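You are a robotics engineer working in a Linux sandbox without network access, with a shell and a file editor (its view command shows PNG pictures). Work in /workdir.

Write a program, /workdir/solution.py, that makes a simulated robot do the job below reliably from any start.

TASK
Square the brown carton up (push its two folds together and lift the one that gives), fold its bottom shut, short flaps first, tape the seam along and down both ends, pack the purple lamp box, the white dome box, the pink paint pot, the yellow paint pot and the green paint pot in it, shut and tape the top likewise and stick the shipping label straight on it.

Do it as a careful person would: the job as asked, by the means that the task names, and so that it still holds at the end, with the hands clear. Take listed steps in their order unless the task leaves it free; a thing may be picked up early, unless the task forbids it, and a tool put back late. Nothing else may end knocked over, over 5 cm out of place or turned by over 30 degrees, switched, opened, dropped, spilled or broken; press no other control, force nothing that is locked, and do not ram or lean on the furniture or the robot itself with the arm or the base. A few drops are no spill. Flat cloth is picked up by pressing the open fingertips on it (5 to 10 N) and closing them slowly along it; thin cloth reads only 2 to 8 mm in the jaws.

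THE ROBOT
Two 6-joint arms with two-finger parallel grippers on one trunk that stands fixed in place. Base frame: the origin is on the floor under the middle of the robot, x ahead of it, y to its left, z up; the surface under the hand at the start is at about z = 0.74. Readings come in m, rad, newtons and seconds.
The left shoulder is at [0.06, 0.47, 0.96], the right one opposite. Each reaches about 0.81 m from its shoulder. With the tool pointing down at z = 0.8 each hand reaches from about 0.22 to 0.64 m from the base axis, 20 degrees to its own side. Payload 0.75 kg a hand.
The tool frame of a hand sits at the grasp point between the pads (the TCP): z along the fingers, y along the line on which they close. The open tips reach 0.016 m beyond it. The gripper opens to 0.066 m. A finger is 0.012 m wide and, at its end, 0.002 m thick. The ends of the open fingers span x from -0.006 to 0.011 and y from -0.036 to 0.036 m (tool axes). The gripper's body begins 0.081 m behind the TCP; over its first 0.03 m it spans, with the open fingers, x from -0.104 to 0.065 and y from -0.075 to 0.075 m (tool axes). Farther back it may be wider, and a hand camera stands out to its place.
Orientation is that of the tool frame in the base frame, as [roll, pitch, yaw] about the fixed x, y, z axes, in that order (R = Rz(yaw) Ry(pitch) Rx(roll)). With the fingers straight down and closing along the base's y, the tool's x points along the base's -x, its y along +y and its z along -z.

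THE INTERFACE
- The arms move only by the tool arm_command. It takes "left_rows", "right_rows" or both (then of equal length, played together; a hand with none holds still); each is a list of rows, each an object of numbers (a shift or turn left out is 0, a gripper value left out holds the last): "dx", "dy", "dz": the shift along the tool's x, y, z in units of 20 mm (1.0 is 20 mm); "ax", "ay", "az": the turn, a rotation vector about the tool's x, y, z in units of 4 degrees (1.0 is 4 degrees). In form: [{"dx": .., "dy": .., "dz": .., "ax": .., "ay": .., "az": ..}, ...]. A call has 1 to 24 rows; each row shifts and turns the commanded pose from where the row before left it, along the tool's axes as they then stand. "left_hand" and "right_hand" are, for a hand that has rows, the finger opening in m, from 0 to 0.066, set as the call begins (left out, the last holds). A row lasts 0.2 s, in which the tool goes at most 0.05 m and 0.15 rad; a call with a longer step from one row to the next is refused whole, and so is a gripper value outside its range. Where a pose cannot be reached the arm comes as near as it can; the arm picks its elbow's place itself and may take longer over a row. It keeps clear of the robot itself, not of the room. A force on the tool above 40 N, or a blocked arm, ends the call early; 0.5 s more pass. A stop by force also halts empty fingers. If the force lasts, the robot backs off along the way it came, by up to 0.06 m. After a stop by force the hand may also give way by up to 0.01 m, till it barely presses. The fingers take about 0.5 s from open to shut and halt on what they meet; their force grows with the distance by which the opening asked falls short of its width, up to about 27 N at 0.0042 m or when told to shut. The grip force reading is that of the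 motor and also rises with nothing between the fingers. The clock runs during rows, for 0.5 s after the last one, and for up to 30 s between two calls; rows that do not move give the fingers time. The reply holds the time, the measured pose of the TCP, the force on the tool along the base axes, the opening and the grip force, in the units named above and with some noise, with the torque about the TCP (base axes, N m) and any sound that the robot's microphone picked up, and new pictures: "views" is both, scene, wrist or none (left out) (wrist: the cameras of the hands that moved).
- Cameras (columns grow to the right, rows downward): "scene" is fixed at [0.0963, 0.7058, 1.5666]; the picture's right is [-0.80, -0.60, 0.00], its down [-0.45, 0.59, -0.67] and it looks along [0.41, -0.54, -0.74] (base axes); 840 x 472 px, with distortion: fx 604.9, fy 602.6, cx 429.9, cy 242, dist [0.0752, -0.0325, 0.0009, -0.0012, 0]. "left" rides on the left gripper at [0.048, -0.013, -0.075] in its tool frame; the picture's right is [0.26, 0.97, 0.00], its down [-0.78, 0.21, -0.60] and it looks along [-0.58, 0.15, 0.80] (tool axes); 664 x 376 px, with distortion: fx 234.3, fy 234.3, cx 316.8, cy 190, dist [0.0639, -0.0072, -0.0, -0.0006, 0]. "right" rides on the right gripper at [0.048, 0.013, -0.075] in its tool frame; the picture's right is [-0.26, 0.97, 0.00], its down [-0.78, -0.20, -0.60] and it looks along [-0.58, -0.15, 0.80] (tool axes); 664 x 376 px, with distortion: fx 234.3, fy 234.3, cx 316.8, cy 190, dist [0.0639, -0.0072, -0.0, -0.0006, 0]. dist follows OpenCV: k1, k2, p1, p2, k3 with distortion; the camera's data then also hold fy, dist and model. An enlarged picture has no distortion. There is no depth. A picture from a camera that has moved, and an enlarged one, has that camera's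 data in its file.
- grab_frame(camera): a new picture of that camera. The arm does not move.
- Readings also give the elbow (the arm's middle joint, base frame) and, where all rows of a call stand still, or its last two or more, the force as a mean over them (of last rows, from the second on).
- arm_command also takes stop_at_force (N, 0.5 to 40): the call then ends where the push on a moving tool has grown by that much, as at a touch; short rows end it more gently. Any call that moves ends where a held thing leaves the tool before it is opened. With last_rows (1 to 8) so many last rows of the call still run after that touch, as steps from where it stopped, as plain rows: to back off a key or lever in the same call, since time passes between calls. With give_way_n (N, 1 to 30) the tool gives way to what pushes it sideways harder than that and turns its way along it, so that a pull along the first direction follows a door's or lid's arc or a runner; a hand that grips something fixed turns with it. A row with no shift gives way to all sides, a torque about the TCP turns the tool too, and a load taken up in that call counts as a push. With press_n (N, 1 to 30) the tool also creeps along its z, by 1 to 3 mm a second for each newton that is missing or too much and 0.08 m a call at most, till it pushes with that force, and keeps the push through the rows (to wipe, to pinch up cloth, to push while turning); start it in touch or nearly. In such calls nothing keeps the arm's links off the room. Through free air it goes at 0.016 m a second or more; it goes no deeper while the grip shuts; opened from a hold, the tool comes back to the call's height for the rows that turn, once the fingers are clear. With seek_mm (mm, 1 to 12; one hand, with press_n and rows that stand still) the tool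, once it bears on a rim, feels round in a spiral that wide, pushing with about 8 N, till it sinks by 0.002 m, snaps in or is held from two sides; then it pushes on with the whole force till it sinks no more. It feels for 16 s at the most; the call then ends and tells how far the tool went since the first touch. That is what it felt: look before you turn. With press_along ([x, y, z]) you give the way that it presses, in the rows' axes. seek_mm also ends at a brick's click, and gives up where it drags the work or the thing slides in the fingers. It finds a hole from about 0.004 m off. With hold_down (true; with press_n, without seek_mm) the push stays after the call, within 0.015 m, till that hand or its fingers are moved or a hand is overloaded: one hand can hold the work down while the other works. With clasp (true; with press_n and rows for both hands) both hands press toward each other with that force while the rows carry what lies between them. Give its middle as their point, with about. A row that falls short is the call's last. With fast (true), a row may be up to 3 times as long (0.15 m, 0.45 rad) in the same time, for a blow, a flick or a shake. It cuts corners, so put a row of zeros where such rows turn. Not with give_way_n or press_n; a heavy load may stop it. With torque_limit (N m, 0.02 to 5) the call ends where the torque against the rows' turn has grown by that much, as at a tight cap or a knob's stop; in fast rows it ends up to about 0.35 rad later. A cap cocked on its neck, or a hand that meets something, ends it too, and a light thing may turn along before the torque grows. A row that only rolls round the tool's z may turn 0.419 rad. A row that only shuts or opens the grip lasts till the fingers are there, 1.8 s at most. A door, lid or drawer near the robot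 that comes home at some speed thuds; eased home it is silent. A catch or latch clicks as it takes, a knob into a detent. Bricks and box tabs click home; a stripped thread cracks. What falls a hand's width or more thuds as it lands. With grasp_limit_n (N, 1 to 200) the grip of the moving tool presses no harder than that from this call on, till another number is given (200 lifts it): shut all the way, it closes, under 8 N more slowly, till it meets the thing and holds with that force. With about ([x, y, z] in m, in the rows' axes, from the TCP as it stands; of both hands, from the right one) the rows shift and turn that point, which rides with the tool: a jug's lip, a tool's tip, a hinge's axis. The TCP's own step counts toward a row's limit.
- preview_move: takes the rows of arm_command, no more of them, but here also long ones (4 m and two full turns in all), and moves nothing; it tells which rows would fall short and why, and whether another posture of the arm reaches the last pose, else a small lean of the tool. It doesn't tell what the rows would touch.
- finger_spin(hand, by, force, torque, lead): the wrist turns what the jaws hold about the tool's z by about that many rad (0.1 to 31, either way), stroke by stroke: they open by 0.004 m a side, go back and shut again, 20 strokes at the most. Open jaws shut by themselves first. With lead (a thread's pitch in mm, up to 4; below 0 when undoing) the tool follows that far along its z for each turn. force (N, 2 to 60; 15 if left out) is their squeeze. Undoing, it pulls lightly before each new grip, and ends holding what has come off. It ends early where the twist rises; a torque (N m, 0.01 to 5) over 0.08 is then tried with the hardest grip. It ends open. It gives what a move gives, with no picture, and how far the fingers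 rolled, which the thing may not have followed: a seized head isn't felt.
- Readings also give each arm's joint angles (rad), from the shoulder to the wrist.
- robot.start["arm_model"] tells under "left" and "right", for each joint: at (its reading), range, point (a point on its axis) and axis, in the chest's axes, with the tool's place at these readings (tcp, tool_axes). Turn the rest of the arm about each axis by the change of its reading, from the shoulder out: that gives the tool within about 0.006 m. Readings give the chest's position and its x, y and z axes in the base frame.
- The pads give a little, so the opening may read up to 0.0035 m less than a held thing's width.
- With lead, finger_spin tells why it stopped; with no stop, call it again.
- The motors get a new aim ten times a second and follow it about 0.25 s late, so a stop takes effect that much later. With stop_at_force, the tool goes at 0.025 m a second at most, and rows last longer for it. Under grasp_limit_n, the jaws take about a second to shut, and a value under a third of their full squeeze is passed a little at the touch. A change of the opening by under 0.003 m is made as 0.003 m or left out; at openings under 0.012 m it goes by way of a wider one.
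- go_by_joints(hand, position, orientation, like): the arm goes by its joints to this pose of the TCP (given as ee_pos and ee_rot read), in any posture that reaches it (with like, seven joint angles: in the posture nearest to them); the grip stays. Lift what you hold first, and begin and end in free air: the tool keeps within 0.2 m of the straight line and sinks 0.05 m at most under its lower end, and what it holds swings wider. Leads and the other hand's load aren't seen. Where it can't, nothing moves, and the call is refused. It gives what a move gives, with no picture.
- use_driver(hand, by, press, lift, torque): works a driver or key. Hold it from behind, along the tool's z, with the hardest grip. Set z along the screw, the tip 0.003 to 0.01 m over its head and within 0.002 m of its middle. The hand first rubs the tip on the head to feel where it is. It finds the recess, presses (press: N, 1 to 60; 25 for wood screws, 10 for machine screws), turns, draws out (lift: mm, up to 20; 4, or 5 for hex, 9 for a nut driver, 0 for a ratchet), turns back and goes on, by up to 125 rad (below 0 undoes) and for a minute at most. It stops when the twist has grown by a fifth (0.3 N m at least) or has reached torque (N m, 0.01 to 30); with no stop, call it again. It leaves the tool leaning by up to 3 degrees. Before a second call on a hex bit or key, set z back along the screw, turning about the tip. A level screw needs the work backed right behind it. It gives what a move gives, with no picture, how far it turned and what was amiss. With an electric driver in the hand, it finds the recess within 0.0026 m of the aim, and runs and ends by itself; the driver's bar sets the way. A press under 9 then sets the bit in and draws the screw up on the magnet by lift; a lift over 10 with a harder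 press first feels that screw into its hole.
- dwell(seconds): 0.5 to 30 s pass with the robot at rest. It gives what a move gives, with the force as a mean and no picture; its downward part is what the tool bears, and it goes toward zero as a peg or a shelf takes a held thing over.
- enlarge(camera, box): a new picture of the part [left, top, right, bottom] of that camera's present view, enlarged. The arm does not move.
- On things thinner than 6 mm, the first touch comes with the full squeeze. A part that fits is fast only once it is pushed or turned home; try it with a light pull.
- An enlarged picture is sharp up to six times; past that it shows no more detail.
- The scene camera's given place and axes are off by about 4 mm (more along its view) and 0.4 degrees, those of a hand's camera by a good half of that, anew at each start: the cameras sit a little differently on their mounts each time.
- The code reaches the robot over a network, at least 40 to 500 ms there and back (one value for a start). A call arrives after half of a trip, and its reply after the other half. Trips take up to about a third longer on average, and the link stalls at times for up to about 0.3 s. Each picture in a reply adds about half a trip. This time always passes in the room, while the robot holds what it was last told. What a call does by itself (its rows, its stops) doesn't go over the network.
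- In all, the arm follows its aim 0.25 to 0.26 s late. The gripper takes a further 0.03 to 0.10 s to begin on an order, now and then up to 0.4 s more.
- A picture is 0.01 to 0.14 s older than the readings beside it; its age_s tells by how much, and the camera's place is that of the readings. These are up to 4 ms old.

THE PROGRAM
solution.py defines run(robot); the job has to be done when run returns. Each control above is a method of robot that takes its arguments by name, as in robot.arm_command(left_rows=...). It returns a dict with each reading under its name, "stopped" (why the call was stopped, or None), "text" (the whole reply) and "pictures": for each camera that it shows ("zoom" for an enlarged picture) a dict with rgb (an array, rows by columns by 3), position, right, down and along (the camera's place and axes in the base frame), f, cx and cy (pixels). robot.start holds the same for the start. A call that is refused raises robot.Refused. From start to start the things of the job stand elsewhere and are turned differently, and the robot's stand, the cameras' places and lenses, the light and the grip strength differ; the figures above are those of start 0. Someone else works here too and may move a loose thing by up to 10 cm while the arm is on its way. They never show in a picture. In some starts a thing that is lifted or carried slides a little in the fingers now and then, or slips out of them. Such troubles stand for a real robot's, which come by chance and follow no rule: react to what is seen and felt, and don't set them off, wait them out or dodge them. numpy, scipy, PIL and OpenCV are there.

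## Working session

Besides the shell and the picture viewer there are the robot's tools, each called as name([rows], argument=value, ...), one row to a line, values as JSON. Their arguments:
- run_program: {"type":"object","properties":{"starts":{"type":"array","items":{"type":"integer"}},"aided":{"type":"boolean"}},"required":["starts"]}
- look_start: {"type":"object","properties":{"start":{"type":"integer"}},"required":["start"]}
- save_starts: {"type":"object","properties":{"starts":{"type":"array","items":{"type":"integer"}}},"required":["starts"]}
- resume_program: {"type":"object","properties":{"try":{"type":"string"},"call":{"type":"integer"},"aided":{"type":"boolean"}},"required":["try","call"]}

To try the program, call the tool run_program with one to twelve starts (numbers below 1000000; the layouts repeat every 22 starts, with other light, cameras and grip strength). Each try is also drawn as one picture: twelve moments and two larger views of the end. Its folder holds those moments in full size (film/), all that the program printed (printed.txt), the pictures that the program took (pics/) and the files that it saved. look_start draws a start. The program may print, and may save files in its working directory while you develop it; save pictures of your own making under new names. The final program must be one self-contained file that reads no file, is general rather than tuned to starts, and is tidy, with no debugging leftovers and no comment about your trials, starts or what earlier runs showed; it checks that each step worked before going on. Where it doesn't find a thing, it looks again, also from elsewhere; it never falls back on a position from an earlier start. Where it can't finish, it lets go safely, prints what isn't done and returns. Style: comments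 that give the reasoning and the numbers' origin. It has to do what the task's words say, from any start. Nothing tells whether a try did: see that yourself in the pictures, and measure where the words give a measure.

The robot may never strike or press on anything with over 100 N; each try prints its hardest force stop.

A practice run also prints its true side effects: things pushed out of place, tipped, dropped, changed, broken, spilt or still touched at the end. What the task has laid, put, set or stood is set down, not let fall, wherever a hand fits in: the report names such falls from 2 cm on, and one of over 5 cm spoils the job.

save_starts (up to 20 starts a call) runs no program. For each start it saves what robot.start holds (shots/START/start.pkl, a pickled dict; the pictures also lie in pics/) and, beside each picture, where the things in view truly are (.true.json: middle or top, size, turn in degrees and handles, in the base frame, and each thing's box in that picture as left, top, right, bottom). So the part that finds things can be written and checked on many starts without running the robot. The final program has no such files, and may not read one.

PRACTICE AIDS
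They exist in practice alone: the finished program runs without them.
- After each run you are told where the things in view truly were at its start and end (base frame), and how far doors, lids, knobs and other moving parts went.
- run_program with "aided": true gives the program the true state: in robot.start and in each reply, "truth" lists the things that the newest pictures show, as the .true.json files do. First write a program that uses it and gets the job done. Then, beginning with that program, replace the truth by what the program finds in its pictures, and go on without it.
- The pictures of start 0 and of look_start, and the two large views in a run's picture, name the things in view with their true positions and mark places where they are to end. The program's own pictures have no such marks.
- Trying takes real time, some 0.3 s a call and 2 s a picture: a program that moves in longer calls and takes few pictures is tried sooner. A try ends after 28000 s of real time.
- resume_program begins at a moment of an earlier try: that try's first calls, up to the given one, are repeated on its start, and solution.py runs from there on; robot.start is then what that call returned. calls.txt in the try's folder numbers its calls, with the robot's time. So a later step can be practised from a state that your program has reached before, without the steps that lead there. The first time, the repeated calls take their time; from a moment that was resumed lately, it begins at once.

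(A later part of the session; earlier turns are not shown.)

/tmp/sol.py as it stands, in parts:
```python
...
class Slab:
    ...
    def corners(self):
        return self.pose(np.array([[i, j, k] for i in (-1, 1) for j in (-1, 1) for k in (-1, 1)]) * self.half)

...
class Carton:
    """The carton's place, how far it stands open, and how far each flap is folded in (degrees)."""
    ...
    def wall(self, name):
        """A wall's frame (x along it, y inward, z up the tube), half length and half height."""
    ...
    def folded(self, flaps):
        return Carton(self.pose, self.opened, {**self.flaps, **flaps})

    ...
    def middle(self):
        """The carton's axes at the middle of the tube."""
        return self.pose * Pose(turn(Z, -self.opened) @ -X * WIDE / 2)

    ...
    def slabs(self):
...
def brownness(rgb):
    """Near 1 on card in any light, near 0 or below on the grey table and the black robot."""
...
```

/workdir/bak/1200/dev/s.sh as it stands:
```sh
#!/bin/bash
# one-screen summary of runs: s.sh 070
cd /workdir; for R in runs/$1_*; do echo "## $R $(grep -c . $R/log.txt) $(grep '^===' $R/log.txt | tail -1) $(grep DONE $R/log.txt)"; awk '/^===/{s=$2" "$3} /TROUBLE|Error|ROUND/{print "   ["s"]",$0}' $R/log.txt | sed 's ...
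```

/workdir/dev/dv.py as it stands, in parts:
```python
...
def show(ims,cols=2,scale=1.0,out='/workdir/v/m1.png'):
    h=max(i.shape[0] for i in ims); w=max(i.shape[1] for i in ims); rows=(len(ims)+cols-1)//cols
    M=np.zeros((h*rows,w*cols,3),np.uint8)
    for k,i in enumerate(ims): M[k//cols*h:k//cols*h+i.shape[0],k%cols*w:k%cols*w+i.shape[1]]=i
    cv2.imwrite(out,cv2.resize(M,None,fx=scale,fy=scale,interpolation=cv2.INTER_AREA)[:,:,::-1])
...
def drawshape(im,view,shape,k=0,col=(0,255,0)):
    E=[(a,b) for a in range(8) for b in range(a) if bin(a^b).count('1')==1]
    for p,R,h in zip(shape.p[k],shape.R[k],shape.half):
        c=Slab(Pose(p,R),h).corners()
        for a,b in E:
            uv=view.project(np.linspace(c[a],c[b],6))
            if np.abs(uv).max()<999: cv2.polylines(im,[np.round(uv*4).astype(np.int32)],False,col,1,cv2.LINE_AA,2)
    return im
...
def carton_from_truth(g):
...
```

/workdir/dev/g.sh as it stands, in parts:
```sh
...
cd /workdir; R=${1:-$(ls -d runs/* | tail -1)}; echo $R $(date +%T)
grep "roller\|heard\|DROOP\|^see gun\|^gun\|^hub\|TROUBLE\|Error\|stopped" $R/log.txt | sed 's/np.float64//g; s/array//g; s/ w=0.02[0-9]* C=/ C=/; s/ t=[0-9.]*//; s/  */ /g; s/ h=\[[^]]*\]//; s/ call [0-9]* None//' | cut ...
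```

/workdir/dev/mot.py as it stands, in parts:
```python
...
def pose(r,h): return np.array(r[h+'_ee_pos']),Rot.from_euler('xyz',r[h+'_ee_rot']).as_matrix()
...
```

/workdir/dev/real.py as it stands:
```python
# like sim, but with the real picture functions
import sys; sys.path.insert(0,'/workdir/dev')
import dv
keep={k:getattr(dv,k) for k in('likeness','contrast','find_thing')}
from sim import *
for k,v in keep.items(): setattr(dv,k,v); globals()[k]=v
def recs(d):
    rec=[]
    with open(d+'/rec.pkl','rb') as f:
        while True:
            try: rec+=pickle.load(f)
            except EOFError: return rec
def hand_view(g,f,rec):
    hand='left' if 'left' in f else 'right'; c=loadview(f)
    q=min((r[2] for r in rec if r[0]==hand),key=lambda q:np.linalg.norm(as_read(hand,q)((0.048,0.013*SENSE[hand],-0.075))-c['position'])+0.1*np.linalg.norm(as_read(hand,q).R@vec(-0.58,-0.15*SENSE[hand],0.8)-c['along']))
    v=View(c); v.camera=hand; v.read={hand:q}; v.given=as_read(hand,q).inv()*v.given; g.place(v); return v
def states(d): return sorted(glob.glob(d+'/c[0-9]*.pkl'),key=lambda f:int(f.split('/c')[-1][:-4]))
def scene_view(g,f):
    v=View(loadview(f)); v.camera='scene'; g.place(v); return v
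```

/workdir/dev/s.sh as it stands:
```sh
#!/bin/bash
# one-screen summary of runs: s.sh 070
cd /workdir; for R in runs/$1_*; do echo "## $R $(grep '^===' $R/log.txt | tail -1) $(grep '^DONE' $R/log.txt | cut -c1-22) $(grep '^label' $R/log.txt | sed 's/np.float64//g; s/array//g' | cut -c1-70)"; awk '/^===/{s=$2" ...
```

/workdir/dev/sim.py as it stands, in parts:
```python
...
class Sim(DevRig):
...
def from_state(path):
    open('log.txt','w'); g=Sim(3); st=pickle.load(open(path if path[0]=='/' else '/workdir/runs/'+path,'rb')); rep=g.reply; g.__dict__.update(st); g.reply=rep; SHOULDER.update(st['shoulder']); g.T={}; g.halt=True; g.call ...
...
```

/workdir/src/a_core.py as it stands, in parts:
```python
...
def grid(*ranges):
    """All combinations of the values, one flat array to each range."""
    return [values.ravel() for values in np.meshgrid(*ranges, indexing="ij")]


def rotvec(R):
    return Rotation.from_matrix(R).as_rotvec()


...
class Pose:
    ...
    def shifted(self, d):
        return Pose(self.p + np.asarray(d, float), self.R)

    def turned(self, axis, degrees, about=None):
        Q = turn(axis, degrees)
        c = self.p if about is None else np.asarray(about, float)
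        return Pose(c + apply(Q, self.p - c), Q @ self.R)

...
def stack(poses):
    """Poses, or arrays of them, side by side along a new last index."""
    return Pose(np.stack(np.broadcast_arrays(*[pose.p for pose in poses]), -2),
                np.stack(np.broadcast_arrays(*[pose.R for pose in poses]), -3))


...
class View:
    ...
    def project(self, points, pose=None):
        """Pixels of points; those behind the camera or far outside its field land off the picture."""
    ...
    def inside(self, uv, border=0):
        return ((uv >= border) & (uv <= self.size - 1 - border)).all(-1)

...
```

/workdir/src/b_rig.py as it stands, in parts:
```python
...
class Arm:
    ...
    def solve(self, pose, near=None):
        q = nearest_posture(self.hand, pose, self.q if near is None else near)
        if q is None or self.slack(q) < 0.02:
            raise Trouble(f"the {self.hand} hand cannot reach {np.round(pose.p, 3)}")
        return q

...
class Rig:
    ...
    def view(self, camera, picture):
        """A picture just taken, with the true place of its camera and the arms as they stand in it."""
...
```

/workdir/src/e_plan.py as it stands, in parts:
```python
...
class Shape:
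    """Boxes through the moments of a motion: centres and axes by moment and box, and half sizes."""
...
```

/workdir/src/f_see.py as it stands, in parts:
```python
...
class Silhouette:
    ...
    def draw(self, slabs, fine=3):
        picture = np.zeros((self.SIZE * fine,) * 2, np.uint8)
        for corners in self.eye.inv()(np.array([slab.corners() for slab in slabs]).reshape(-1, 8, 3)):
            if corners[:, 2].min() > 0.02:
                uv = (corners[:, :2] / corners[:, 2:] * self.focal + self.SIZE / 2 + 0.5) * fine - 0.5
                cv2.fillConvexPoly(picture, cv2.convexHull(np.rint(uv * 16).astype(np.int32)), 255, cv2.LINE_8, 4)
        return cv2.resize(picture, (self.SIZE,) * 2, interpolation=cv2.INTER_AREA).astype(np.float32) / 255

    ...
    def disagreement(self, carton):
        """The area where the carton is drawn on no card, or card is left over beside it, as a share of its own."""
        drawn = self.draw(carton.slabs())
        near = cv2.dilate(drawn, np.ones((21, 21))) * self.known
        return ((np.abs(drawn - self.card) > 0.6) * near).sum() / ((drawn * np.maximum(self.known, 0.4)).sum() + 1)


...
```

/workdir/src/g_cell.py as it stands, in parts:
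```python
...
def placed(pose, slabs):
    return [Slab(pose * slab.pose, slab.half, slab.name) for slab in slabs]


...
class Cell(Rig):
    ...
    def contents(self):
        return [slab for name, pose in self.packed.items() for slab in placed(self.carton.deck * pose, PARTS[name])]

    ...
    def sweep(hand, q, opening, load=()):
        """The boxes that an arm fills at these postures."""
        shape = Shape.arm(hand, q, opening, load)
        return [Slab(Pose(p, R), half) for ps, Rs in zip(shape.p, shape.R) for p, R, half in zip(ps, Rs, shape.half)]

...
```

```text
truly, at the end (base frame, m): brown carton middle [0.447, 0.06, 0.792], turned -43.0 degrees; shipping label middle [0.361, -0.038, 0.845], turned -133.0 degrees; red tape gun middle [0.583, -0.245, 0.769], turned 16.0 degrees; brown carton left wall middle [0.299, 0.079, 0.792], turned to 89.5 degrees (shut 90.0, open 0.0); brown carton right top flap middle [0.445, -0.058, 0.835], turned to 95.6 degrees (shut 90.0, open 0.0); brown carton back top flap middle [0.358, -0.036, 0.843], turned to 90.3 degrees (shut 90.0, open 0.0); brown carton left top flap middle [0.33, 0.05, 0.835], turned to 95.7 degrees (shut 90.0, open 0.0)
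truly, parts that move: brown carton back bottom flap turns from 90 (shut) to 0 (open) degrees: 0 at the start, -2.4 to 90.5 on the way, 90 at the end; brown carton back wall turns from 90 (shut) to 0 (open) degrees: 178 at the start, 45 to 178 on the way, 90.5 at the end; brown carton front bottom flap turns from 90 (shut) to 0 (open) degrees: 0 at the start, 0 to 90.5 on the way, 90 at the end; brown carton back top flap turns from 90 (shut) to 0 (open) degrees: 0 at the start, -73.3 to 90.6 on the way, 90.3 at the end; brown carton left bottom flap turns from 90 (shut) to 0 (open) degrees: 0 at the start, 0 to 153.5 on the way, 89.7 at the end; brown carton left wall turns from 90 (shut) to 0 (open) degrees: 2 at the start, 2 to 135 on the way, 89.5 at the end; brown carton front top flap turns from 90 (shut) to 0 (open) degrees: 0 at the start, -71.9 to 90.6 on the way, 90.4 at the end; brown carton left top flap turns from 90 (shut) to 0 (open) degrees: 0 at the start, 0 to 156.9 on the way, 95.7 at the end

start 39: the program ran to its end; ended at 1555 s after 539 calls; force stops 0; side effects: none; picture: runs/095_start39/film.png
truly, at the start (base frame, m): brown carton middle [0.439, 0.075, 0.742], turned -111.0 degrees; purple lamp box middle [0.327, -0.261, 0.756], turned -96.0 degrees; brown carton inside top [0.397, 0.09, 0.828], turned -111.0 degrees; white dome box middle [0.372, -0.457, 0.76], turned 96.0 degrees; pink paint pot middle [0.449, 0.556, 0.76], turned -124.0 degrees; yellow paint pot middle [0.342, 0.406, 0.76], turned -32.0 degrees; green paint pot middle [0.36, 0.492, 0.76], turned 174.0 degrees; shipping label middle [0.597, 0.32, 0.815], turned -71.0 degrees; brown carton back wall middle [0.379, -0.084, 0.752], turned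 to 178.0 degrees (shut 90.0, open 0.0); brown carton back bottom flap middle [0.291, -0.051, 0.752], turned to 0.0 degrees (shut 90.0, open 0.0); brown carton left bottom flap middle [0.367, 0.139, 0.749], turned to 0.0 degrees (shut 90.0, open 0.0); brown carton back top flap middle [0.467, -0.118, 0.752], turned to 0.0 degrees (shut 90.0, open 0.0); brown carton front bottom flap middle [0.351, 0.108, 0.742], turned to 0.0 degrees (shut 90.0, open 0.0); brown carton left wall middle [0.452, 0.107, 0.749], turned to 2.0 degrees (shut 90.0, open 0.0); label feeder middle [0.621, 0.329, 0.777], turned -71.0 degrees; brown carton front top flap middle [0.527, 0.041, 0.742], turned to 0.0 degrees (shut 90.0, open 0.0)
truly, at the end (base frame, m): brown carton middle [0.452, 0.053, 0.792], turned -45.0 degrees; shipping label middle [0.362, -0.04, 0.845], turned -135.0 degrees; red tape gun middle [0.549, -0.315, 0.769], turned 6.0 degrees; brown carton right top flap middle [0.447, -0.065, 0.834], turned to 96.7 degrees (shut 90.0, open 0.0); brown carton back top flap middle [0.361, -0.041, 0.843], turned to 90.4 degrees (shut 90.0, open 0.0); brown carton right wall middle [0.478, -0.095, 0.792], turned to 89.5 degrees (shut 90.0, open 0.0)
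truly, parts that move: brown carton back wall turns from 90 (shut) to 0 (open) degrees: 178 at the start, 45 to 178 on the way, 90.5 at the end; brown carton back bottom flap turns from 90 (shut) to 0 (open) degrees: 0 at the start, -2.3 to 90.4 on the way, 90 at the end; brown carton left bottom flap turns from 90 (shut) to 0 (open) degrees: 0 at the start, 0 to 153.2 on the way, 89.7 at the end; brown carton back top flap turns from 90 (shut) to 0 (open) degrees: 0 at the start, -71.8 to 90.6 on the way, 90.4 at the end; brown carton front bottom flap turns from 90 (shut) to 0 (open) degrees: 0 at the start, 0 to 90.5 on the way, 90 at the end; brown carton left wall turns from 90 (shut) to 0 (open) degrees: 2 at the start, 2 to 135 on the way, 89.5 at the end; brown carton front top flap turns from 90 (shut) to 0 (open) degrees: 0 at the start, -72.9 to 90.6 on the way, 90.5 at the end; brown carton left top flap turns from 90 (shut) to 0 (open) degrees: 0 at the start, 0 to 156.6 on the way, 95.5 at the end
```

```bash
cd /workdir; dev/s.sh 095
```

```text
## runs/095_start20 === 17 label n 598 clock 1576.2 DONE 1656.7 cpu 303.08 label (([ 3., 44.,  1.]), ((0.0032474340394536053), (0.437728172711392
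   [16 tape] TROUBLE 515 the tape does not take tape:231 lay_strip:204 start_strip:151
## runs/095_start23 === 4 tape n 191 clock 512.4  
   [0 square] TROUBLE 57 a move was stopped (stopped in row 5 (right hand): the held thing left the tool; the commanded pose is now the measured one) square:217 clear:130
   [0 square] TROUBLE 90 a move was stopped (stopped in row 3 (left hand): the force on the tool passed its limit at 41 N (the readings are from after the stop); the comm
   [2 fold_short_flaps] TROUBLE 153 a flap does not give fold_short_flaps:82 push_flaps:66
   [4 tape] TROUBLE 221 a move was stopped (stopped in row 10 (right hand): the held thing left the tool; the commanded pose is now the measured one) tape:231 lay_strip:1
   [4 tape] TROUBLE 236 the left hand did not come to rest on the carton tape:231 lay_strip:196 hold_down:38 press_on:33
   [4 tape] TROUBLE 246 the left hand did not come to rest on the carton tape:231 lay_strip:196 hold_down:38 press_on:33
## runs/095_start25 === 17 label n 560 clock 1467.0 DONE 1589.7 cpu 312.60 label (([ 4., 49.,  1.]), ((0.006670832032063173), (1.5222174809942401
   [0 square] TROUBLE 58 a move was stopped (stopped in row 4 (left hand): the held thing left the tool; the commanded pose is now the measured one) square:217 clear:130 
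   [17 label] TROUBLE 572 the label was moved label:37 see_thing:251
   [17 label] TROUBLE 584 the label was moved label:37 see_thing:251
   [17 label] TROUBLE 596 the label was moved label:37 see_thing:251
## runs/095_start26 === 17 label n 537 clock 1543.4 DONE 1632.3 cpu 306.29 label (([ 2., 43.,  1.]), ((0.0016193051245773698), (0.894204657667715
## runs/095_start27 === 17 label n 568 clock 1468.3 DONE 1541.4 cpu 336.45 label (([ 5., 45.,  1.]), ((0.005385164807134509), (0.1244707458282147
   [0 square] TROUBLE 32 the green is not in the left hand as it should be square:217 clear:130 carry:101 pick_up:69 holds:59
## runs/095_start28 === 17 label n 522 clock 1417.5 DONE 1515.8 cpu 296.05 label (([ 7., 40.,  1.]), ((0.007826237921249264), (0.7695789912243057
   [10 pack] TROUBLE 326 a move was stopped (stopped in row 5 (left hand): the held thing left the tool; the commanded pose is now the measured one) pack:138 carry:101 pi
   [17 label] TROUBLE 536 the label was moved label:37 see_thing:251
## runs/095_start32 === 17 label n 510 clock 1362.9 DONE 1435.7 cpu 278.36 label (([ 5., 40.,  1.]), ((0.00582953089180127), (0.1304180665524391)
## runs/095_start33 === 17 label n 522 clock 1448.2 DONE 1528.5 cpu 311.52 label (([ 2., 42.,  1.]), ((0.0020615528128088323), (0.276528645753529
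## runs/095_start34 === 17 label n 539 clock 1434.9 DONE 1521.7 cpu 336.34 label (([ -4., -42.,   1.]), ((0.004031128874149278), (3.0101594287447
## runs/095_start37 === 7 splay n 312 clock 890.0  
   [7 splay] TROUBLE 320 the carton was moved splay:75 push_flaps:44 confirm_carton:223
   [7 splay] TROUBLE 333 the carton was moved splay:75 push_flaps:44 confirm_carton:223
   [7 splay] TROUBLE 346 the carton was moved splay:75 push_flaps:44 confirm_carton:223
   [7 splay] TROUBLE 359 the carton was moved splay:75 push_flaps:44 confirm_carton:223
   [7 splay] TROUBLE 372 the carton was moved splay:75 push_flaps:44 confirm_carton:223
   [7 splay] TROUBLE 385 the carton was moved splay:75 push_flaps:44 confirm_carton:223
## runs/095_start38 === 17 label n 504 clock 1397.2 DONE 1476.2 cpu 330.38 label (([-3., 43.,  1.]), ((0.003201562118716422), (0.4605560285361892
## runs/095_start39 === 17 label n 499 clock 1472.7 DONE 1552.3 cpu 304.35 label (([ 1., 43.,  1.]), ((0.0009324984712416948), (0.307943706619718
```

```bash
cd /workdir && mkdir -p bak/1855 && cp src/* bak/1855/; awk '/^=== 2/,0' runs/095_start23/log.txt | grep -v "^   [lr] p=\|^\[" | sed 's/np.float64//g' | cut -c1-175 | head -62; echo; awk '/^=== 7/,0' runs/095_start37/log.txt | grep "SAW" | head -4 | cut -c1-200
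```

```text
=== 2 fold_short_flaps n 138 clock 316.7
   SAW n=140 d=0.016 moved=9 mid=[ 0.387 -0.021  0.876] open=88.7 f-1=1 b-1=-0 | err=[ 5.4 -1.3 -0.2] [-0.   0.   1.8] true open=90 0 -0
   ROUND dome 142 moved [0. 0. 0.] true [-9.  3.  0.]
SAVED fold_short_flaps_-1_0 after call 142
flap left left 7.74 [[-0.7, 0.0, -0.7], [-0.7, 0.0, -0.7], [-0.7, 0.0, -0.7], [-0.7, 0.0, -0.7], [-0.6, 0.0, -0.8], [-0.5, 0.0, -0.9], [-0.3, -0.0, -0.9], [-0.2, 0.0, -1.0], [
flap right right 8.34 [[0.7, -0.3, -0.6], [0.7, -0.3, -0.6], [0.7, -0.3, -0.6], [0.7, -0.3, -0.6], [0.8, -0.2, -0.6], [0.6, 0.0, -0.8], [0.5, 0.0, -0.9], [0.2, -0.0, -1.0], [0
   SAW n=146 d=0.015 moved=5 mid=[ 0.391 -0.025  0.876] open=87.0 f-1=1 b-1=-0 | err=[ 9.6 -4.5 -0.3] [-0.   0.1  1.6] true open=90 0 -0
lags [26.9  5.4] [0. 0.]
lags [25.7  2. ] [14.   3.3]
   CARTON  n=150: c=[0.321, -0.099, 0.877] yaw=-39.0 tilt=90 Bb=-3 Fb=-1 Lb=97 Rb=151 Rt=0 Bw=91 Lw=89 Rw=89
TROUBLE 153 a flap does not give fold_short_flaps:82 push_flaps:66
   CARTON  n=153: c=[0.334, -0.084, 0.876] yaw=-44.0 tilt=90 Bb=1 Fb=-1 Lb=58 Rb=92 Rt=0 Bw=89 Lw=91 Rw=91
   SAW n=160 d=0.013 moved=9 mid=[ 0.396 -0.019  0.876] open=87.8 f-1=-2 b-1=2 | err=[ 5.8 -0.8 -0.1] [-0.1  0.   1.6] true open=91 -1 1
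   ROUND dome 162 moved [0. 0. 0.] true [-9.  3.  0.]
SAVED fold_short_flaps_-1_1 after call 162
flap left left 7.02 [[-0.6, 0.0, -0.8], [-0.6, 0.0, -0.8], [-0.6, 0.0, -0.8], [-0.6, 0.0, -0.8], [-0.5, 0.0, -0.9], [-0.3, -0.0, -0.9], [-0.3, -0.0, -0.9], [-0.2, -0.0, -1.0],
flap right right 7.69 [[0.7, -0.4, -0.5], [0.7, -0.4, -0.5], [0.7, -0.4, -0.5], [0.6, -0.3, -0.7], [0.5, -0.2, -0.9], [0.5, -0.2, -0.9], [0.3, 0.0, -0.9], [0.2, -0.0, -1.0], [
   SAW n=167 d=0.014 moved=3 mid=[ 0.398 -0.018  0.876] open=85.4 f-1=-4 b-1=1 | err=[ 8.   0.2 -0.3] [-0.   0.   0.3] true open=91 -1 1
lags [7.  5.1] [0. 0.]
lags [-1.6  1. ] [4.2 3.1]
   CARTON  n=170: c=[0.332, -0.086, 0.876] yaw=-43.0 tilt=90 Bb=1 Fb=-1 Lb=152 Rb=153 Lt=-0 Rt=0 Bw=91 Lw=89
=== 3 fold_long_flaps n 172 clock 451.3
   SAW n=178 d=0.015 moved=1 mid=[ 0.395 -0.02   0.876] open=86.8 f-1=-4 b-1=4 | err=[ 7.2  1.4 -0.2] [0.  0.  0.9] true open=89 -1 1
   ROUND dome 180 moved [0. 0. 0.] true [-9.  3.  0.]
SAVED fold_long_flaps_-1_0 after call 180
flap left back 0.52 [[-0.4, 0.7, -0.5], [-0.4, 0.7, -0.5], [-0.4, 0.7, -0.5], [-0.3, 0.7, -0.6], [-0.3, 0.7, -0.6], [-0.3, 0.6, -0.7]]
flap right front 0.71 [[-0.2, -0.6, -0.8], [-0.2, -0.6, -0.8], [-0.2, -0.6, -0.8], [-0.2, -0.6, -0.8], [-0.2, -0.6, -0.8], [-0.2, -0.6, -0.8]]
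   SAW n=188 d=0.015 moved=0 mid=[ 0.394 -0.02   0.876] open=86.8 f-1=-4 b-1=4 | err=[ 6.9  1.6 -0.2] [0.1 0.  0.7] true open=89 -1 1
lags [11.1  7.5] [0. 0.]
   CARTON  n=189: c=[0.335, -0.08, 0.876] yaw=-43.0 tilt=90 Bb=81 Fb=90 Lb=93 Rb=93 Ft=0 Bw=91 Lw=89 Rw=89
=== 4 tape n 191 clock 512.4
   SAW n=198 d=0.024 moved=3 mid=[ 0.398 -0.019  0.876] open=84.4 f-1=53 b-1=50 | err=[ 6.9 -2.3 -0.1] [ 0.  -0.   1.1] true open=89 53 48
   ROUND dome 200 moved [0. 0. 0.] true [-9.  3.  0.]
SAVED tape_-1_0 after call 200
gun 8 -0.3 10.4 [-0.0145  0.3798  2.1277 -2.9149 -0.6626 -0.295 ] [-0.4733  0.5124  1.9754 -2.0407 -1.5004 -0.6837]
hold 0.4412295168563663 (0.065, 0, 0) [-0.342   0.     -0.9397] [ 1.0267  0.4161  1.4096 -0.1235  0.9852  0.3559]
   SAW n=202 d=0.020 moved=5 mid=[ 0.402 -0.022  0.876] open=84.8 f-1=56 b-1=50 | err=[11.  -5.2 -0.2] [ 0.  -0.1  1.5] true open=89 53 48
pressed left [-1.6 -1.4 -1.2]
   CARTON  n=204: c=[0.335, -0.081, 0.876] yaw=-42.0 tilt=90 Bb=90 Fb=90 Lb=93 Rb=93 Ft=1 Lt=-0 Bw=91 Lw=89
gun 8 -0.3 10.4 [-0.0145  0.3798  2.1277 -2.9149 -0.6626 -0.295 ] [-0.4733  0.5124  1.9754 -2.0407 -1.5004 -0.6837]
   SAW gun 208 [-1.4 -1.4  0. ] err (array([ 3.4, -0.4,  0. ]), (0.4))
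hub 0.6229848331875271 [ 0.0005 -0.002   0.    ]
   DROOP gripped n=219/219 t=564.0 2.9 yaw 11.1 c=[-3. -0. -2.] h=[-96. -19.   3.] tilt=3 w=0.0226 ff=33.2 model=[0. 0. 0.]
   call 220 stopped in row 10 (right hand): the held thing left the tool; the commanded pose is now the measured one ['stopped in row 10 (right hand): the held thing left the 
TROUBLE 221 a move was stopped (stopped in row 10 (right hand): the held thing left the tool; the commanded pose is now the measured one) tape:231 lay_strip:198 take_gun:123 m
   CARTON  n=221: c=[0.335, -0.08, 0.876] yaw=-42.0 tilt=90 Bb=90 Fb=90 Lb=93 Rb=93 Lt=-0 Bw=91 Lw=89
   SAW n=230 d=0.019 moved=1 mid=[ 0.398 -0.019  0.876] open=85.1 f-1=53 b-1=58 | err=[ 7.  -2.8 -0.2] [-0.   0.   1.5] true open=89 54 54
   ROUND dome 232 moved [0. 0. 0.] true [-9.  3.  0.]
   ROUND gun 232 moved [-6. 10.  0.] true [-12.   9.   0.]
SAVED tape_-1_1 after call 232
gun 9 -0.14999999999999997 10.9 [-0.0502  0.4032  2.0854 -2.8961 -0.6907 -0.3369] [-0.5077  0.6245  1.7425 -2.1873 -1.6713 -0.6465]
hold 0.4412295168563663 (0.065, 0, 0) [-0.342  -0.     -0.9397] [ 1.029   0.4201  1.4032 -0.1285  0.9893  0.3713]
   SAW n=234 d=0.020 moved=3 mid=[ 0.401 -0.022  0.876] open=84.4 f-1=55 b-1=53 | err=[ 9.7 -5.  -0.2] [-0.1 -0.   1.4] true open=89 54 54
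pressed left [ 0.4 -3.7 16.3]
TROUBLE 236 the left hand did not come to rest on the carton tape:231 lay_strip:196 hold_down:38 press_on:33
   CARTON  n=236: c=[0.335, -0.081, 0.877] yaw=-42.0 tilt=90 Bb=74 Fb=71 Lb=93 Rb=93 Lt=-0 Bw=91 Lw=89 Rw=89
   SAW n=240 d=0.022 moved=3 mid=[ 0.397 -0.017  0.876] open=85.7 f-1=55 b-1=59 | err=[ 8.4 -4.1 -0.2] [ 0.  -0.   1.3] true open=88 54 54
   ROUND dome 242 moved [0. 0. 0.] true [-9.  3.  0.]
   ROUND gun 242 moved [-6. 10.  0.] true [-12.   9.   0.]
SAVED tape_-1_2 after call 242
gun 9 -0.14999999999999997 10.9 [-0.0502  0.4032  2.0854 -2.8961 -0.6907 -0.3369] [-0.5077  0.6245  1.7425 -2.1873 -1.6713 -0.6465]
hold 0.4412295168563663 (0.065, 0, 0) [-0.342  -0.     -0.9397] [ 1.0335  0.4135  1.4139 -0.1353  0.9875  0.3915]

   SAW n=314 d=0.014 moved=10 mid=[ 0.389 -0.     0.793] open=88.0 f1=-0 b1=-1 | err=[-1.9  8.2  0.8] [0.2 0.2 0.9] true open=88 0 1
   SAW n=320 d=0.007 moved=9 mid=[ 0.39  -0.01   0.793] open=88.0 f1=-0 b1=3 | err=[-0.8 -0.9  0.7] [-0.   0.1  0.7] true open=90 0 1
   SAW n=327 d=0.013 moved=9 mid=[ 0.388 -0.001  0.793] open=88.0 f1=-1 b1=-0 | err=[-2.3  7.3  0.8] [0.2 0.2 1.2] true open=88 -0 1
   SAW n=333 d=0.007 moved=9 mid=[ 0.39  -0.01   0.793] open=88.0 f1=-1 b1=3 | err=[-0.7 -1.1  0.7] [-0.   0.1  0.7] true open=90 0 1
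```

```bash
cd /workdir && grep -A3 "^TROUBLE 236" runs/095_start23/log.txt | cut -c1-200; cd dev; cat > t_sv.py <<'E'
from real import *
ims=[]
for f in sys.argv[1:]:
    (v,),c0,free,c,T,n,(s,)=pickle.load(open('/workdir/runs/'+f+'.pkl','rb'))
    row,col=grid(*[(np.arange(512)-256)/s.focal/2]*2); uv=v.project(s.eye(np.c_[col,row,0*row+1])).reshape(512,512,2).astype(np.float32)
    rgb=cv2.remap(v.rgb,uv,None,cv2.INTER_LINEAR); rgb=np.clip(255*(rgb/255)**0.7,0,255).astype(np.uint8)
    m=cv2.resize((np.dstack([s.card,s.draw(c.slabs()),1-s.known])*255).astype(np.uint8),(512,512))
    ims+=[rgb[90:430,100:420],m[90:430,100:420]]
show(ims,4)
E
python t_sv.py 095_start37/see314 095_start37/see320 095_start23/see146 095_start23/see234
```

```text
TROUBLE 236 the left hand did not come to rest on the carton tape:231 lay_strip:196 hold_down:38 press_on:33
[trouble] n=236 t=600.1
   l p=[0.349 0.02  0.964] e=[ 3 -8 39] a=[-4.6 -2.8 -0.4] F=[ 1 -2  7] w=0.0654 eq=[ 0.1 -3.6 -0.7 -0.  -1.1 -0.1] q=[ 1.03  0.39  1.4  -0.13  0.98  0.37]
   r p=[ 0.367 -0.405  1.095] e=[-2  0  2] a=[ 0.  -0.2  0.1] F=[2 1 0] w=0.012 eq=[ 0.1 -0.5 -0.  -0.   0.2  0. ] q=[ 0.2  -0.31  1.8  -0.    1.4   0.  ]
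```

View /workdir/v/m1.png

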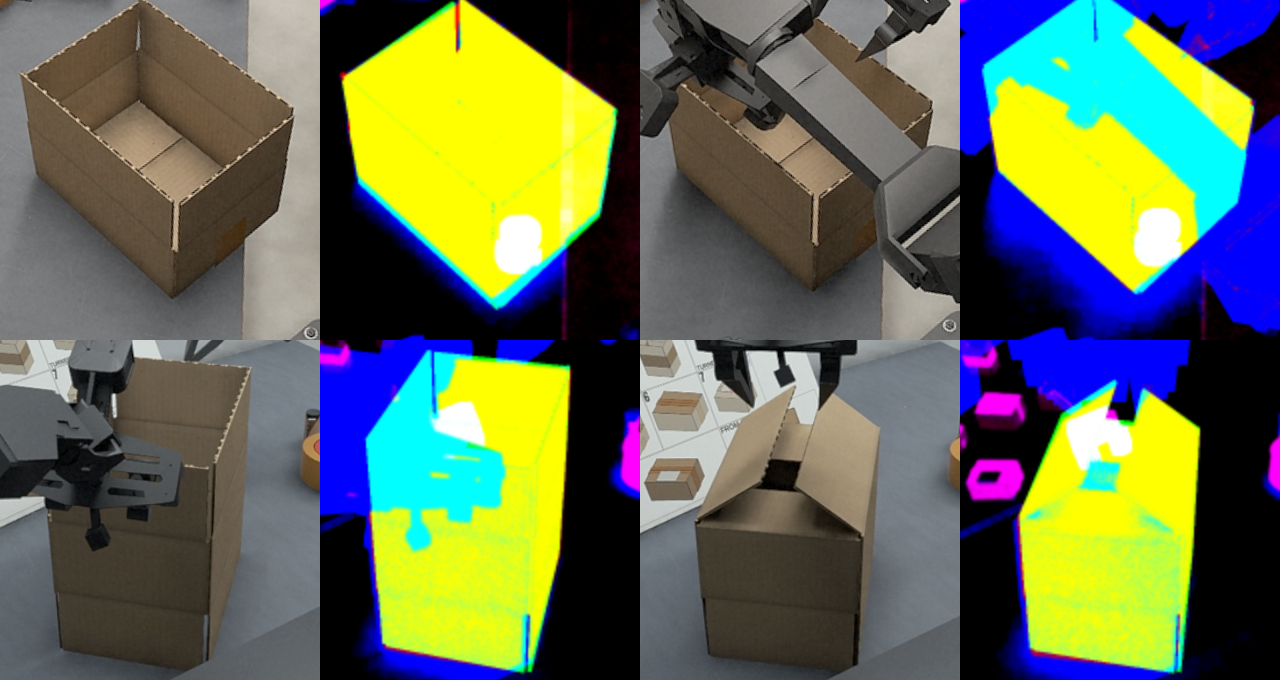

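```bash
cd /workdir/dev; grep -h "^ties\|^bias" ../runs/095_start37/log.txt ../runs/095_start23/log.txt | cut -c1-330; sed -n 1,148p ../src/d_calib.py | grep -n "SPREAD" -A6 | head -24; cat > t_sv2.py <<'E'
from real import *
ims=[]
for f in sys.argv[1:]:
    (v,),c0,free,c,T,n,(s,)=pickle.load(open('/workdir/runs/'+f+'.pkl','rb'))
    g=Sim(3); g.T=T; g.carton=c; t=carton_from_truth(g); im=np.clip(255*(v.rgb/255)**0.7,0,255).astype(np.uint8)
    drawshape(im,v,Shape.of(t.slabs()),col=(0,255,0)); keep=v.pose; v.pose=v.given; print(np.round((keep.p-v.pose.p)*1000,1),np.round(np.degrees(rotvec(keep.R@v.pose.R.T)),2),t.opened,im.shape)
    drawshape(im,v,Shape.of(t.slabs()),col=(255,0,0)); v.pose=keep
    uv=v.project(np.concatenate([b.corners() for b in t.slabs()])); a=np.maximum(uv.min(0)-15,0).astype(int); b=(uv.max(0)+15).astype(int)
    im=im[a[1]:b[1],a[0]:b[0]]; ims.append(cv2.resize(im,None,fx=640/im.shape[0],fy=640/im.shape[0],interpolation=cv2.INTER_CUBIC))
show(ims,2)
E
python t_sv2.py 095_start37/see314 095_start23/see140
```

```text
ties [5, 4, 3, 7, 3] 0.823874690640095 [0.78 0.75 0.68 0.88 0.69 0.54 0.81 0.79 0.65 0.64 0.6  0.54 0.87]
ties 0.32669713762563546 [-0.0052 -0.0024 -0.0025  0.0163 -0.0113  0.0077 -0.003  -0.0008 -0.0005  0.001  -0.0018 -0.003   0.0016  0.0014  0.0007 -0.0076  0.0067 -0.0073  0.0243  0.0141 -0.0333  0.0011  0.0007  0.0008
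bias [0.0001 0.0003 0.    ] 0.28385911327320357
ties [5, 3, 5, 5, 12] 0.5334642386370964 [0.8  0.7  0.64 0.74 0.73 0.59 0.87 0.81 0.69 0.75 0.68 0.57 0.9 ]
ties 0.24173685651228466 [-0.0039  0.002   0.0007 -0.0012 -0.0104 -0.0253 -0.0046 -0.0013  0.0005  0.0006  0.0021  0.0021 -0.0035  0.003   0.0022  0.0099  0.0061 -0.0102 -0.0141 -0.0009 -0.1218 -0.0002  0.002   0.0008
bias [-0.0031  0.0015  0.    ] 0.2595636032836168
92:    SPREAD = np.r_[ARM, ARM, 0.004, 0.004, 0.007, [0.007] * 3, 0.05, 0.05, 0.3]
93-
94-    def __init__(self, rig, views, place):
95-        self.rig, self.views, self.place = rig, views, place
96-        self.points, self.outward = flat_outline()
97:        self.x = np.zeros(len(self.SPREAD))
98-        self.sightings = []           # for each thing, its views with the direction in which each shows it
99-
100-    def use(self, x):
101-        """Put these errors into force. Returns the carton."""
102:        x = x * self.SPREAD
103-        for hand, part in zip(HANDS, (x[:15], x[15:30])):
104-            arm = self.rig.arms[hand]
105-            arm.offset, arm.mount = part[:6], Pose(part[9:12], from_rotvec(part[12:]))
106-            SHOULDER[hand] = READ_SHOULDER[hand] + part[6:9]
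107-        self.rig.scene_fix = Pose(x[30:33], from_rotvec(x[33:36]))
108-        for view in self.views:
[ 2.9 -3.3 -9.5] [-0.12  0.47 -0.12] 88.0 (475, 840, 3)
[ 9.8 -3.9 -3.8] [ 0.03  0.13 -0.06] 89.8 (475, 840, 3)
```

View /workdir/v/m1.png

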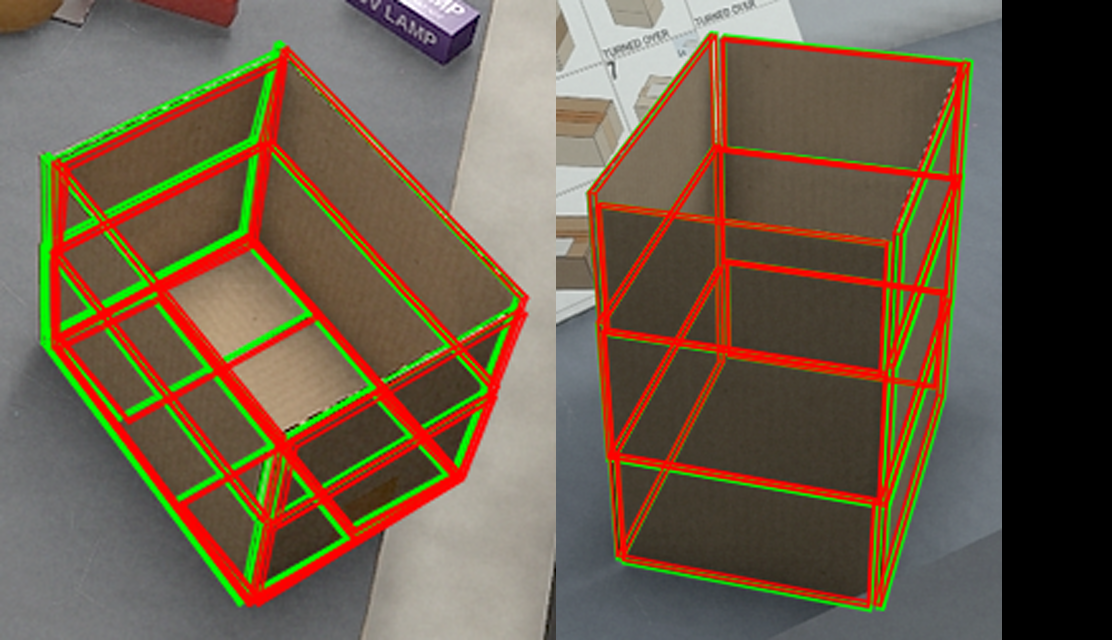

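```bash
cd /workdir/dev; grep -n "SQUARE\|^FLAT" ../src/*.py | cut -c1-150; grep -n "def brownness" -A8 ../src/*.py | cut -d- -f3-; cat > t_fit_data.py <<'E'
from real import *
import warnings; warnings.simplefilter('ignore')
out=[]
for d in sorted(glob.glob('/workdir/runs/095_*')+glob.glob('/workdir/runs/092_start3[056]')+glob.glob('/workdir/runs/092_start21')):
    rec=recs(d); S=states(d); N=np.array([int(f.split('/c')[-1][:-4]) for f in S]); k=0
    for f in sorted(glob.glob(d+'/see*.pkl')):
        (v,),c0,free,c,T,n,(s,)=pickle.load(open(f,'rb'))
        if c.opened<80 or not (N<=n).any(): continue
        P=[k for k,x in T.items() if k.startswith('brown carton ') and 'pivot' in x and x.get('n')==n]
        if len(P)<4 or not any('wall' in k for k in P): continue
        g=from_state(S[np.nonzero(N<=n+2)[0][-1]]); g.T=T; g.carton=c; t=carton_from_truth(g)
        arms=[]
        for h in HANDS:
            q=[r for r in rec if r[0]==h and r[-1]<=n][-1][2]+g.arms[h].offset; arms+=g.sweep(h,q,0.05)
        things=[sl for name,pose in g.things.items() if name!='notice' for sl in placed(pose,PARTS[name])]
        k+=1
        if k%2: continue
        out.append(dict(run=d[-11:],n=n,view=v,c0=c0,true=t,bias=g.bias,backdrop=g.backdrop,covers=arms+g.contents(),things=things))
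pickle.dump(out,open('/tmp/fit.pkl','wb')); print(len(out))
E
python t_fit_data.py
```

```text
../src/c_carton.py:11:FLAT = 2.0                        # degrees that the flat carton stands open
../src/c_carton.py:12:SQUARE = 88.0                     # and that the squared one does; the play of its flaps leaves it a little short
../src/c_carton.py:112:    return Carton(middle * Pose(turn(Z, -SQUARE) @ X * WIDE / 2), SQUARE, shut)
../src/f_see.py:256:    for tip, yaw, opened in zip(*grid([0, -90, 90], np.arange(-60, 61, 20), [SQUARE] if carton.shut else [FLAT, 20, 45, 70, 90, 11
../src/l_tape.py:241:        self.carton.opened = SQUARE
../src/c_carton.py:117:def brownness(rgb):
    """Near 1 on card in any light, near 0 or below on the grey table and the black robot."""
    c = np.asarray(rgb, np.float32)
    r, g, b = c[..., 0], c[..., 1], c[..., 2]
    # Card reads about (170, 130, 85): half its red is missing in blue, and green lies midway.
    tint = (r - b) / (r + 20)
    return tint / 0.42


164
```

```bash
cd /workdir/dev; cat > t_fit.py <<'E'
from real import *
import multiprocessing as mp, warnings; warnings.simplefilter('ignore')
cv2.setNumThreads(1)
D=pickle.load(open('/tmp/fit.pkl','rb'))
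class Sil(Silhouette):
    DARK=45.0; LOW=0.25; zoom=1.0
    def redraw(self, view):
        row, column = grid(*[(np.arange(self.SIZE) - self.SIZE / 2) / self.focal] * 2)
        uv = view.project(self.eye(np.c_[column, row, 0 * row + 1])).reshape(self.SIZE, self.SIZE, 2).astype(np.float32)
        layers = np.dstack([(brownness(view.rgb) - self.LOW) / self.SPAN, (view.rgb.max(2) - self.DARK) / 20]).clip(0, 1).astype(np.float32)
        return cv2.split(cv2.remap(cv2.GaussianBlur(layers, (0, 0), 0.4 * view.focal[0] / self.focal), uv, None, cv2.INTER_LINEAR))
def fit(carton,sil,zoom,shear,pull):
    f0=sil.focal
    def varied(x):
        pose = carton.pose.turned(Z, x[2], carton.middle.p).shifted((x[0] / 1000, x[1] / 1000, 0))
        c=Carton(pose, carton.opened + x[3] * shears, carton.flaps).folded({flap: carton.flaps[flap] + angle for flap, angle in zip(free, x[5:])})
        return c
    def misfit(x, blur):
        sil.focal=f0*(1+x[4]/100); return sil.misfit(varied(x).slabs(), blur)
    free = [(wall, carton.end_up) for wall in LONG_WALLS if carton.stands and carton.flaps[wall, carton.end_up] != 90]
    shears = shear or not carton.shut
    x, steps = np.zeros(5 + len(free)), np.r_[2, 2, 0.8, 1, 0.5, [2] * len(free)]
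    stiffness = np.r_[0.001, 0.001, 0.003, pull or 0.1, zoom, [0.02] * len(free)]
    x0=0*x; x0[3]=(89.3-carton.opened)*bool(pull)*shears
    for blur in (12, 12, 8, 8, 5, 3, 3, 1.5, 1.5):
        now = misfit(x, blur)
        slopes = np.array([misfit(x + step, blur) - misfit(x - step, blur) for step in np.diag(steps)]) / (2 * steps[:, None])
        held = stiffness + (np.arange(len(x)) > 2) * 100 * (blur > 5)
        x -= np.linalg.solve(slopes @ slopes.T + np.diag(held), slopes @ now + stiffness * (x-x0))
    sil.focal=f0; return varied(x),x[4]
def one(a):
    i,(dark,low,span,zoom,shear,pull)=a; d=D[i]; Sil.DARK,Sil.LOW,Sil.SPAN=dark,low,span
    s=Sil(d['view'],d['c0'].middle.p,d['backdrop'],d['covers'],d['things']); c,z=fit(d['c0'],s,zoom,shear,pull); t=d['true']
    e=(c.middle.p-t.middle.p-d['bias'])[:2]*1000
    W=lambda c:np.array([c.wall(w)[0]((k*0.08,0,0)) for w in WALLS for k in(-1,1)])
    return np.linalg.norm(e),np.linalg.norm((W(c)-W(t)-d['bias'])[:,:2],axis=1).max()*1000,z,c.opened-t.opened,s.disagreement(c)
for V in eval(sys.argv[1]):
    with mp.Pool(2) as p: R=np.array(p.map(one,[(i,V) for i in range(len(D))]))
    w=np.argsort(-R[:,1])[:4]
    print(V,'mid',np.percentile(R[:,0],[50,90,100]).round(1),'corner',np.percentile(R[:,1],[50,90,100]).round(1),'zoom',np.percentile(R[:,2],[5,50,95]).round(1),'shear',np.percentile(R[:,3],[5,50,95]).round(1),'d',R[:,4].max().round(3),[D[i]['run'][-2:]+':'+str(D[i]['n']) for i in w],flush=True)
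E
time python t_fit.py "[(45,.25,.4,1e6,0,0),(20,.25,.4,1e6,0,0),(45,.25,.4,3,0,0),(45,.25,.4,1e6,0,10),(20,.25,.4,3,0,10),(20,.2,.3,3,0,10)]"
```

```text
(45, 0.25, 0.4, 1000000.0, 0, 0) mid [ 2.3  4.8 12.5] corner [ 4.2  8.1 14.8] zoom [-0. -0.  0.] shear [-2.8 -0.1  1.4] d 0.054 ['23:280', '23:178', '23:260', '23:230']
(20, 0.25, 0.4, 1000000.0, 0, 0) mid [ 2.5  4.8 13.3] corner [ 4.1  7.6 16. ] zoom [-0. -0.  0.] shear [-3.  -0.1  1.4] d 0.053 ['23:198', '23:280', '23:260', '23:270']
(45, 0.25, 0.4, 3, 0, 0) mid [1.9 4.  8.3] corner [ 3.5  7.2 10.5] zoom [-2.1 -0.7  0.2] shear [-2.8 -0.1  1. ] d 0.057 ['23:140', '23:270', '23:280', '21:225']
(45, 0.25, 0.4, 1000000.0, 0, 10) mid [ 2.5  5.3 13. ] corner [ 4.4  9.9 16.7] zoom [-0. -0.  0.] shear [-3.  -0.5  1.3] d 0.054 ['23:270', '23:280', '23:260', '23:250']
(20, 0.25, 0.4, 3, 0, 10) mid [2.  3.6 9.4] corner [ 3.7  7.1 12.3] zoom [-2.3 -0.7  0.1] shear [-3.  -0.6  1.2] d 0.063 ['23:280', '23:270', '23:260', '23:250']
(20, 0.2, 0.3, 3, 0, 10) mid [1.8 3.7 6.4] corner [3.9 7.  9.6] zoom [-1.6 -0.4  0.3] shear [-3.  -0.6  1.2] d 0.05 ['23:270', '27:263', '23:280', '23:260']
real	7m27.911s
user	14m13.584s
sys	0m15.530s
```

```bash
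cd /workdir/dev; time python t_fit.py "[(20,.2,.3,3,0,200),(20,.2,.3,3,1,200),(20,.15,.25,3,1,200),(30,.2,.2,1,1,600),(20,.2,.3,1,1,60)]"; python - <<'E'
from real import *
D=pickle.load(open('/tmp/fit.pkl','rb')); seen=set()
for d in D:
    if d['run'] in seen: continue
    seen.add(d['run']); b=d['backdrop']; uv=b.project(np.stack(grid(np.arange(0.35,0.65,0.01),np.arange(-0.55,0.55,0.01),[TABLE]),-1)).astype(int); uv=uv[b.inside(uv,2)]
    px=cv2.GaussianBlur(b.rgb,(0,0),1)[uv[:,1],uv[:,0]]; px=px[np.ptp(px,axis=1)>0]; print(d['run'][-2:],round(float(np.median(brownness(px))),2),end='; ')
E
```

```text
(20, 0.2, 0.3, 3, 0, 200) mid [1.8 4.  6.4] corner [ 3.9  7.4 11. ] zoom [-1.5 -0.4  0.3] shear [-4.1 -0.8  1.4] d 0.05 ['38:85', '27:102', '23:270', '37:157']
(20, 0.2, 0.3, 3, 1, 200) mid [1.9 4.1 6.4] corner [ 3.6  7.3 11. ] zoom [-1.5 -0.4  0.3] shear [-4.  -0.2  1.6] d 0.051 ['38:85', '27:102', '23:270', '37:157']
(20, 0.15, 0.25, 3, 1, 200) mid [2.  4.5 8.7] corner [ 3.7  7.7 11.3] zoom [-1.3 -0.1  0.5] shear [-4.  -0.2  1.6] d 0.06 ['27:102', '38:85', '23:270', '37:157']
(30, 0.2, 0.2, 1, 1, 600) mid [1.9 4.1 9.3] corner [ 3.6  7.2 10.1] zoom [-1.7 -0.3  0.6] shear [-4.  -0.2  1.6] d 0.053 ['27:102', '20:104', '38:85', '23:126']
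(20, 0.2, 0.3, 1, 1, 60) mid [1.9 4.  6.1] corner [ 3.5  6.8 10.5] zoom [-1.9 -0.5  0.4] shear [-3.7 -0.2  1.6] d 0.056 ['27:102', '38:85', '37:157', '23:270']
21 -0.04; 30 -0.1; 35 -0.09; 36 0.02; 20 -0.02; 23 -0.38; 25 -0.17; 26 -0.25; 27 -0.06; 28 -0.13; 32 -0.16; 33 -0.14; 34 -0.25; 37 -0.06; 38 -0.13; 39 -0.04; 
real	7m15.482s
user	13m32.207s
sys	0m15.651s
```

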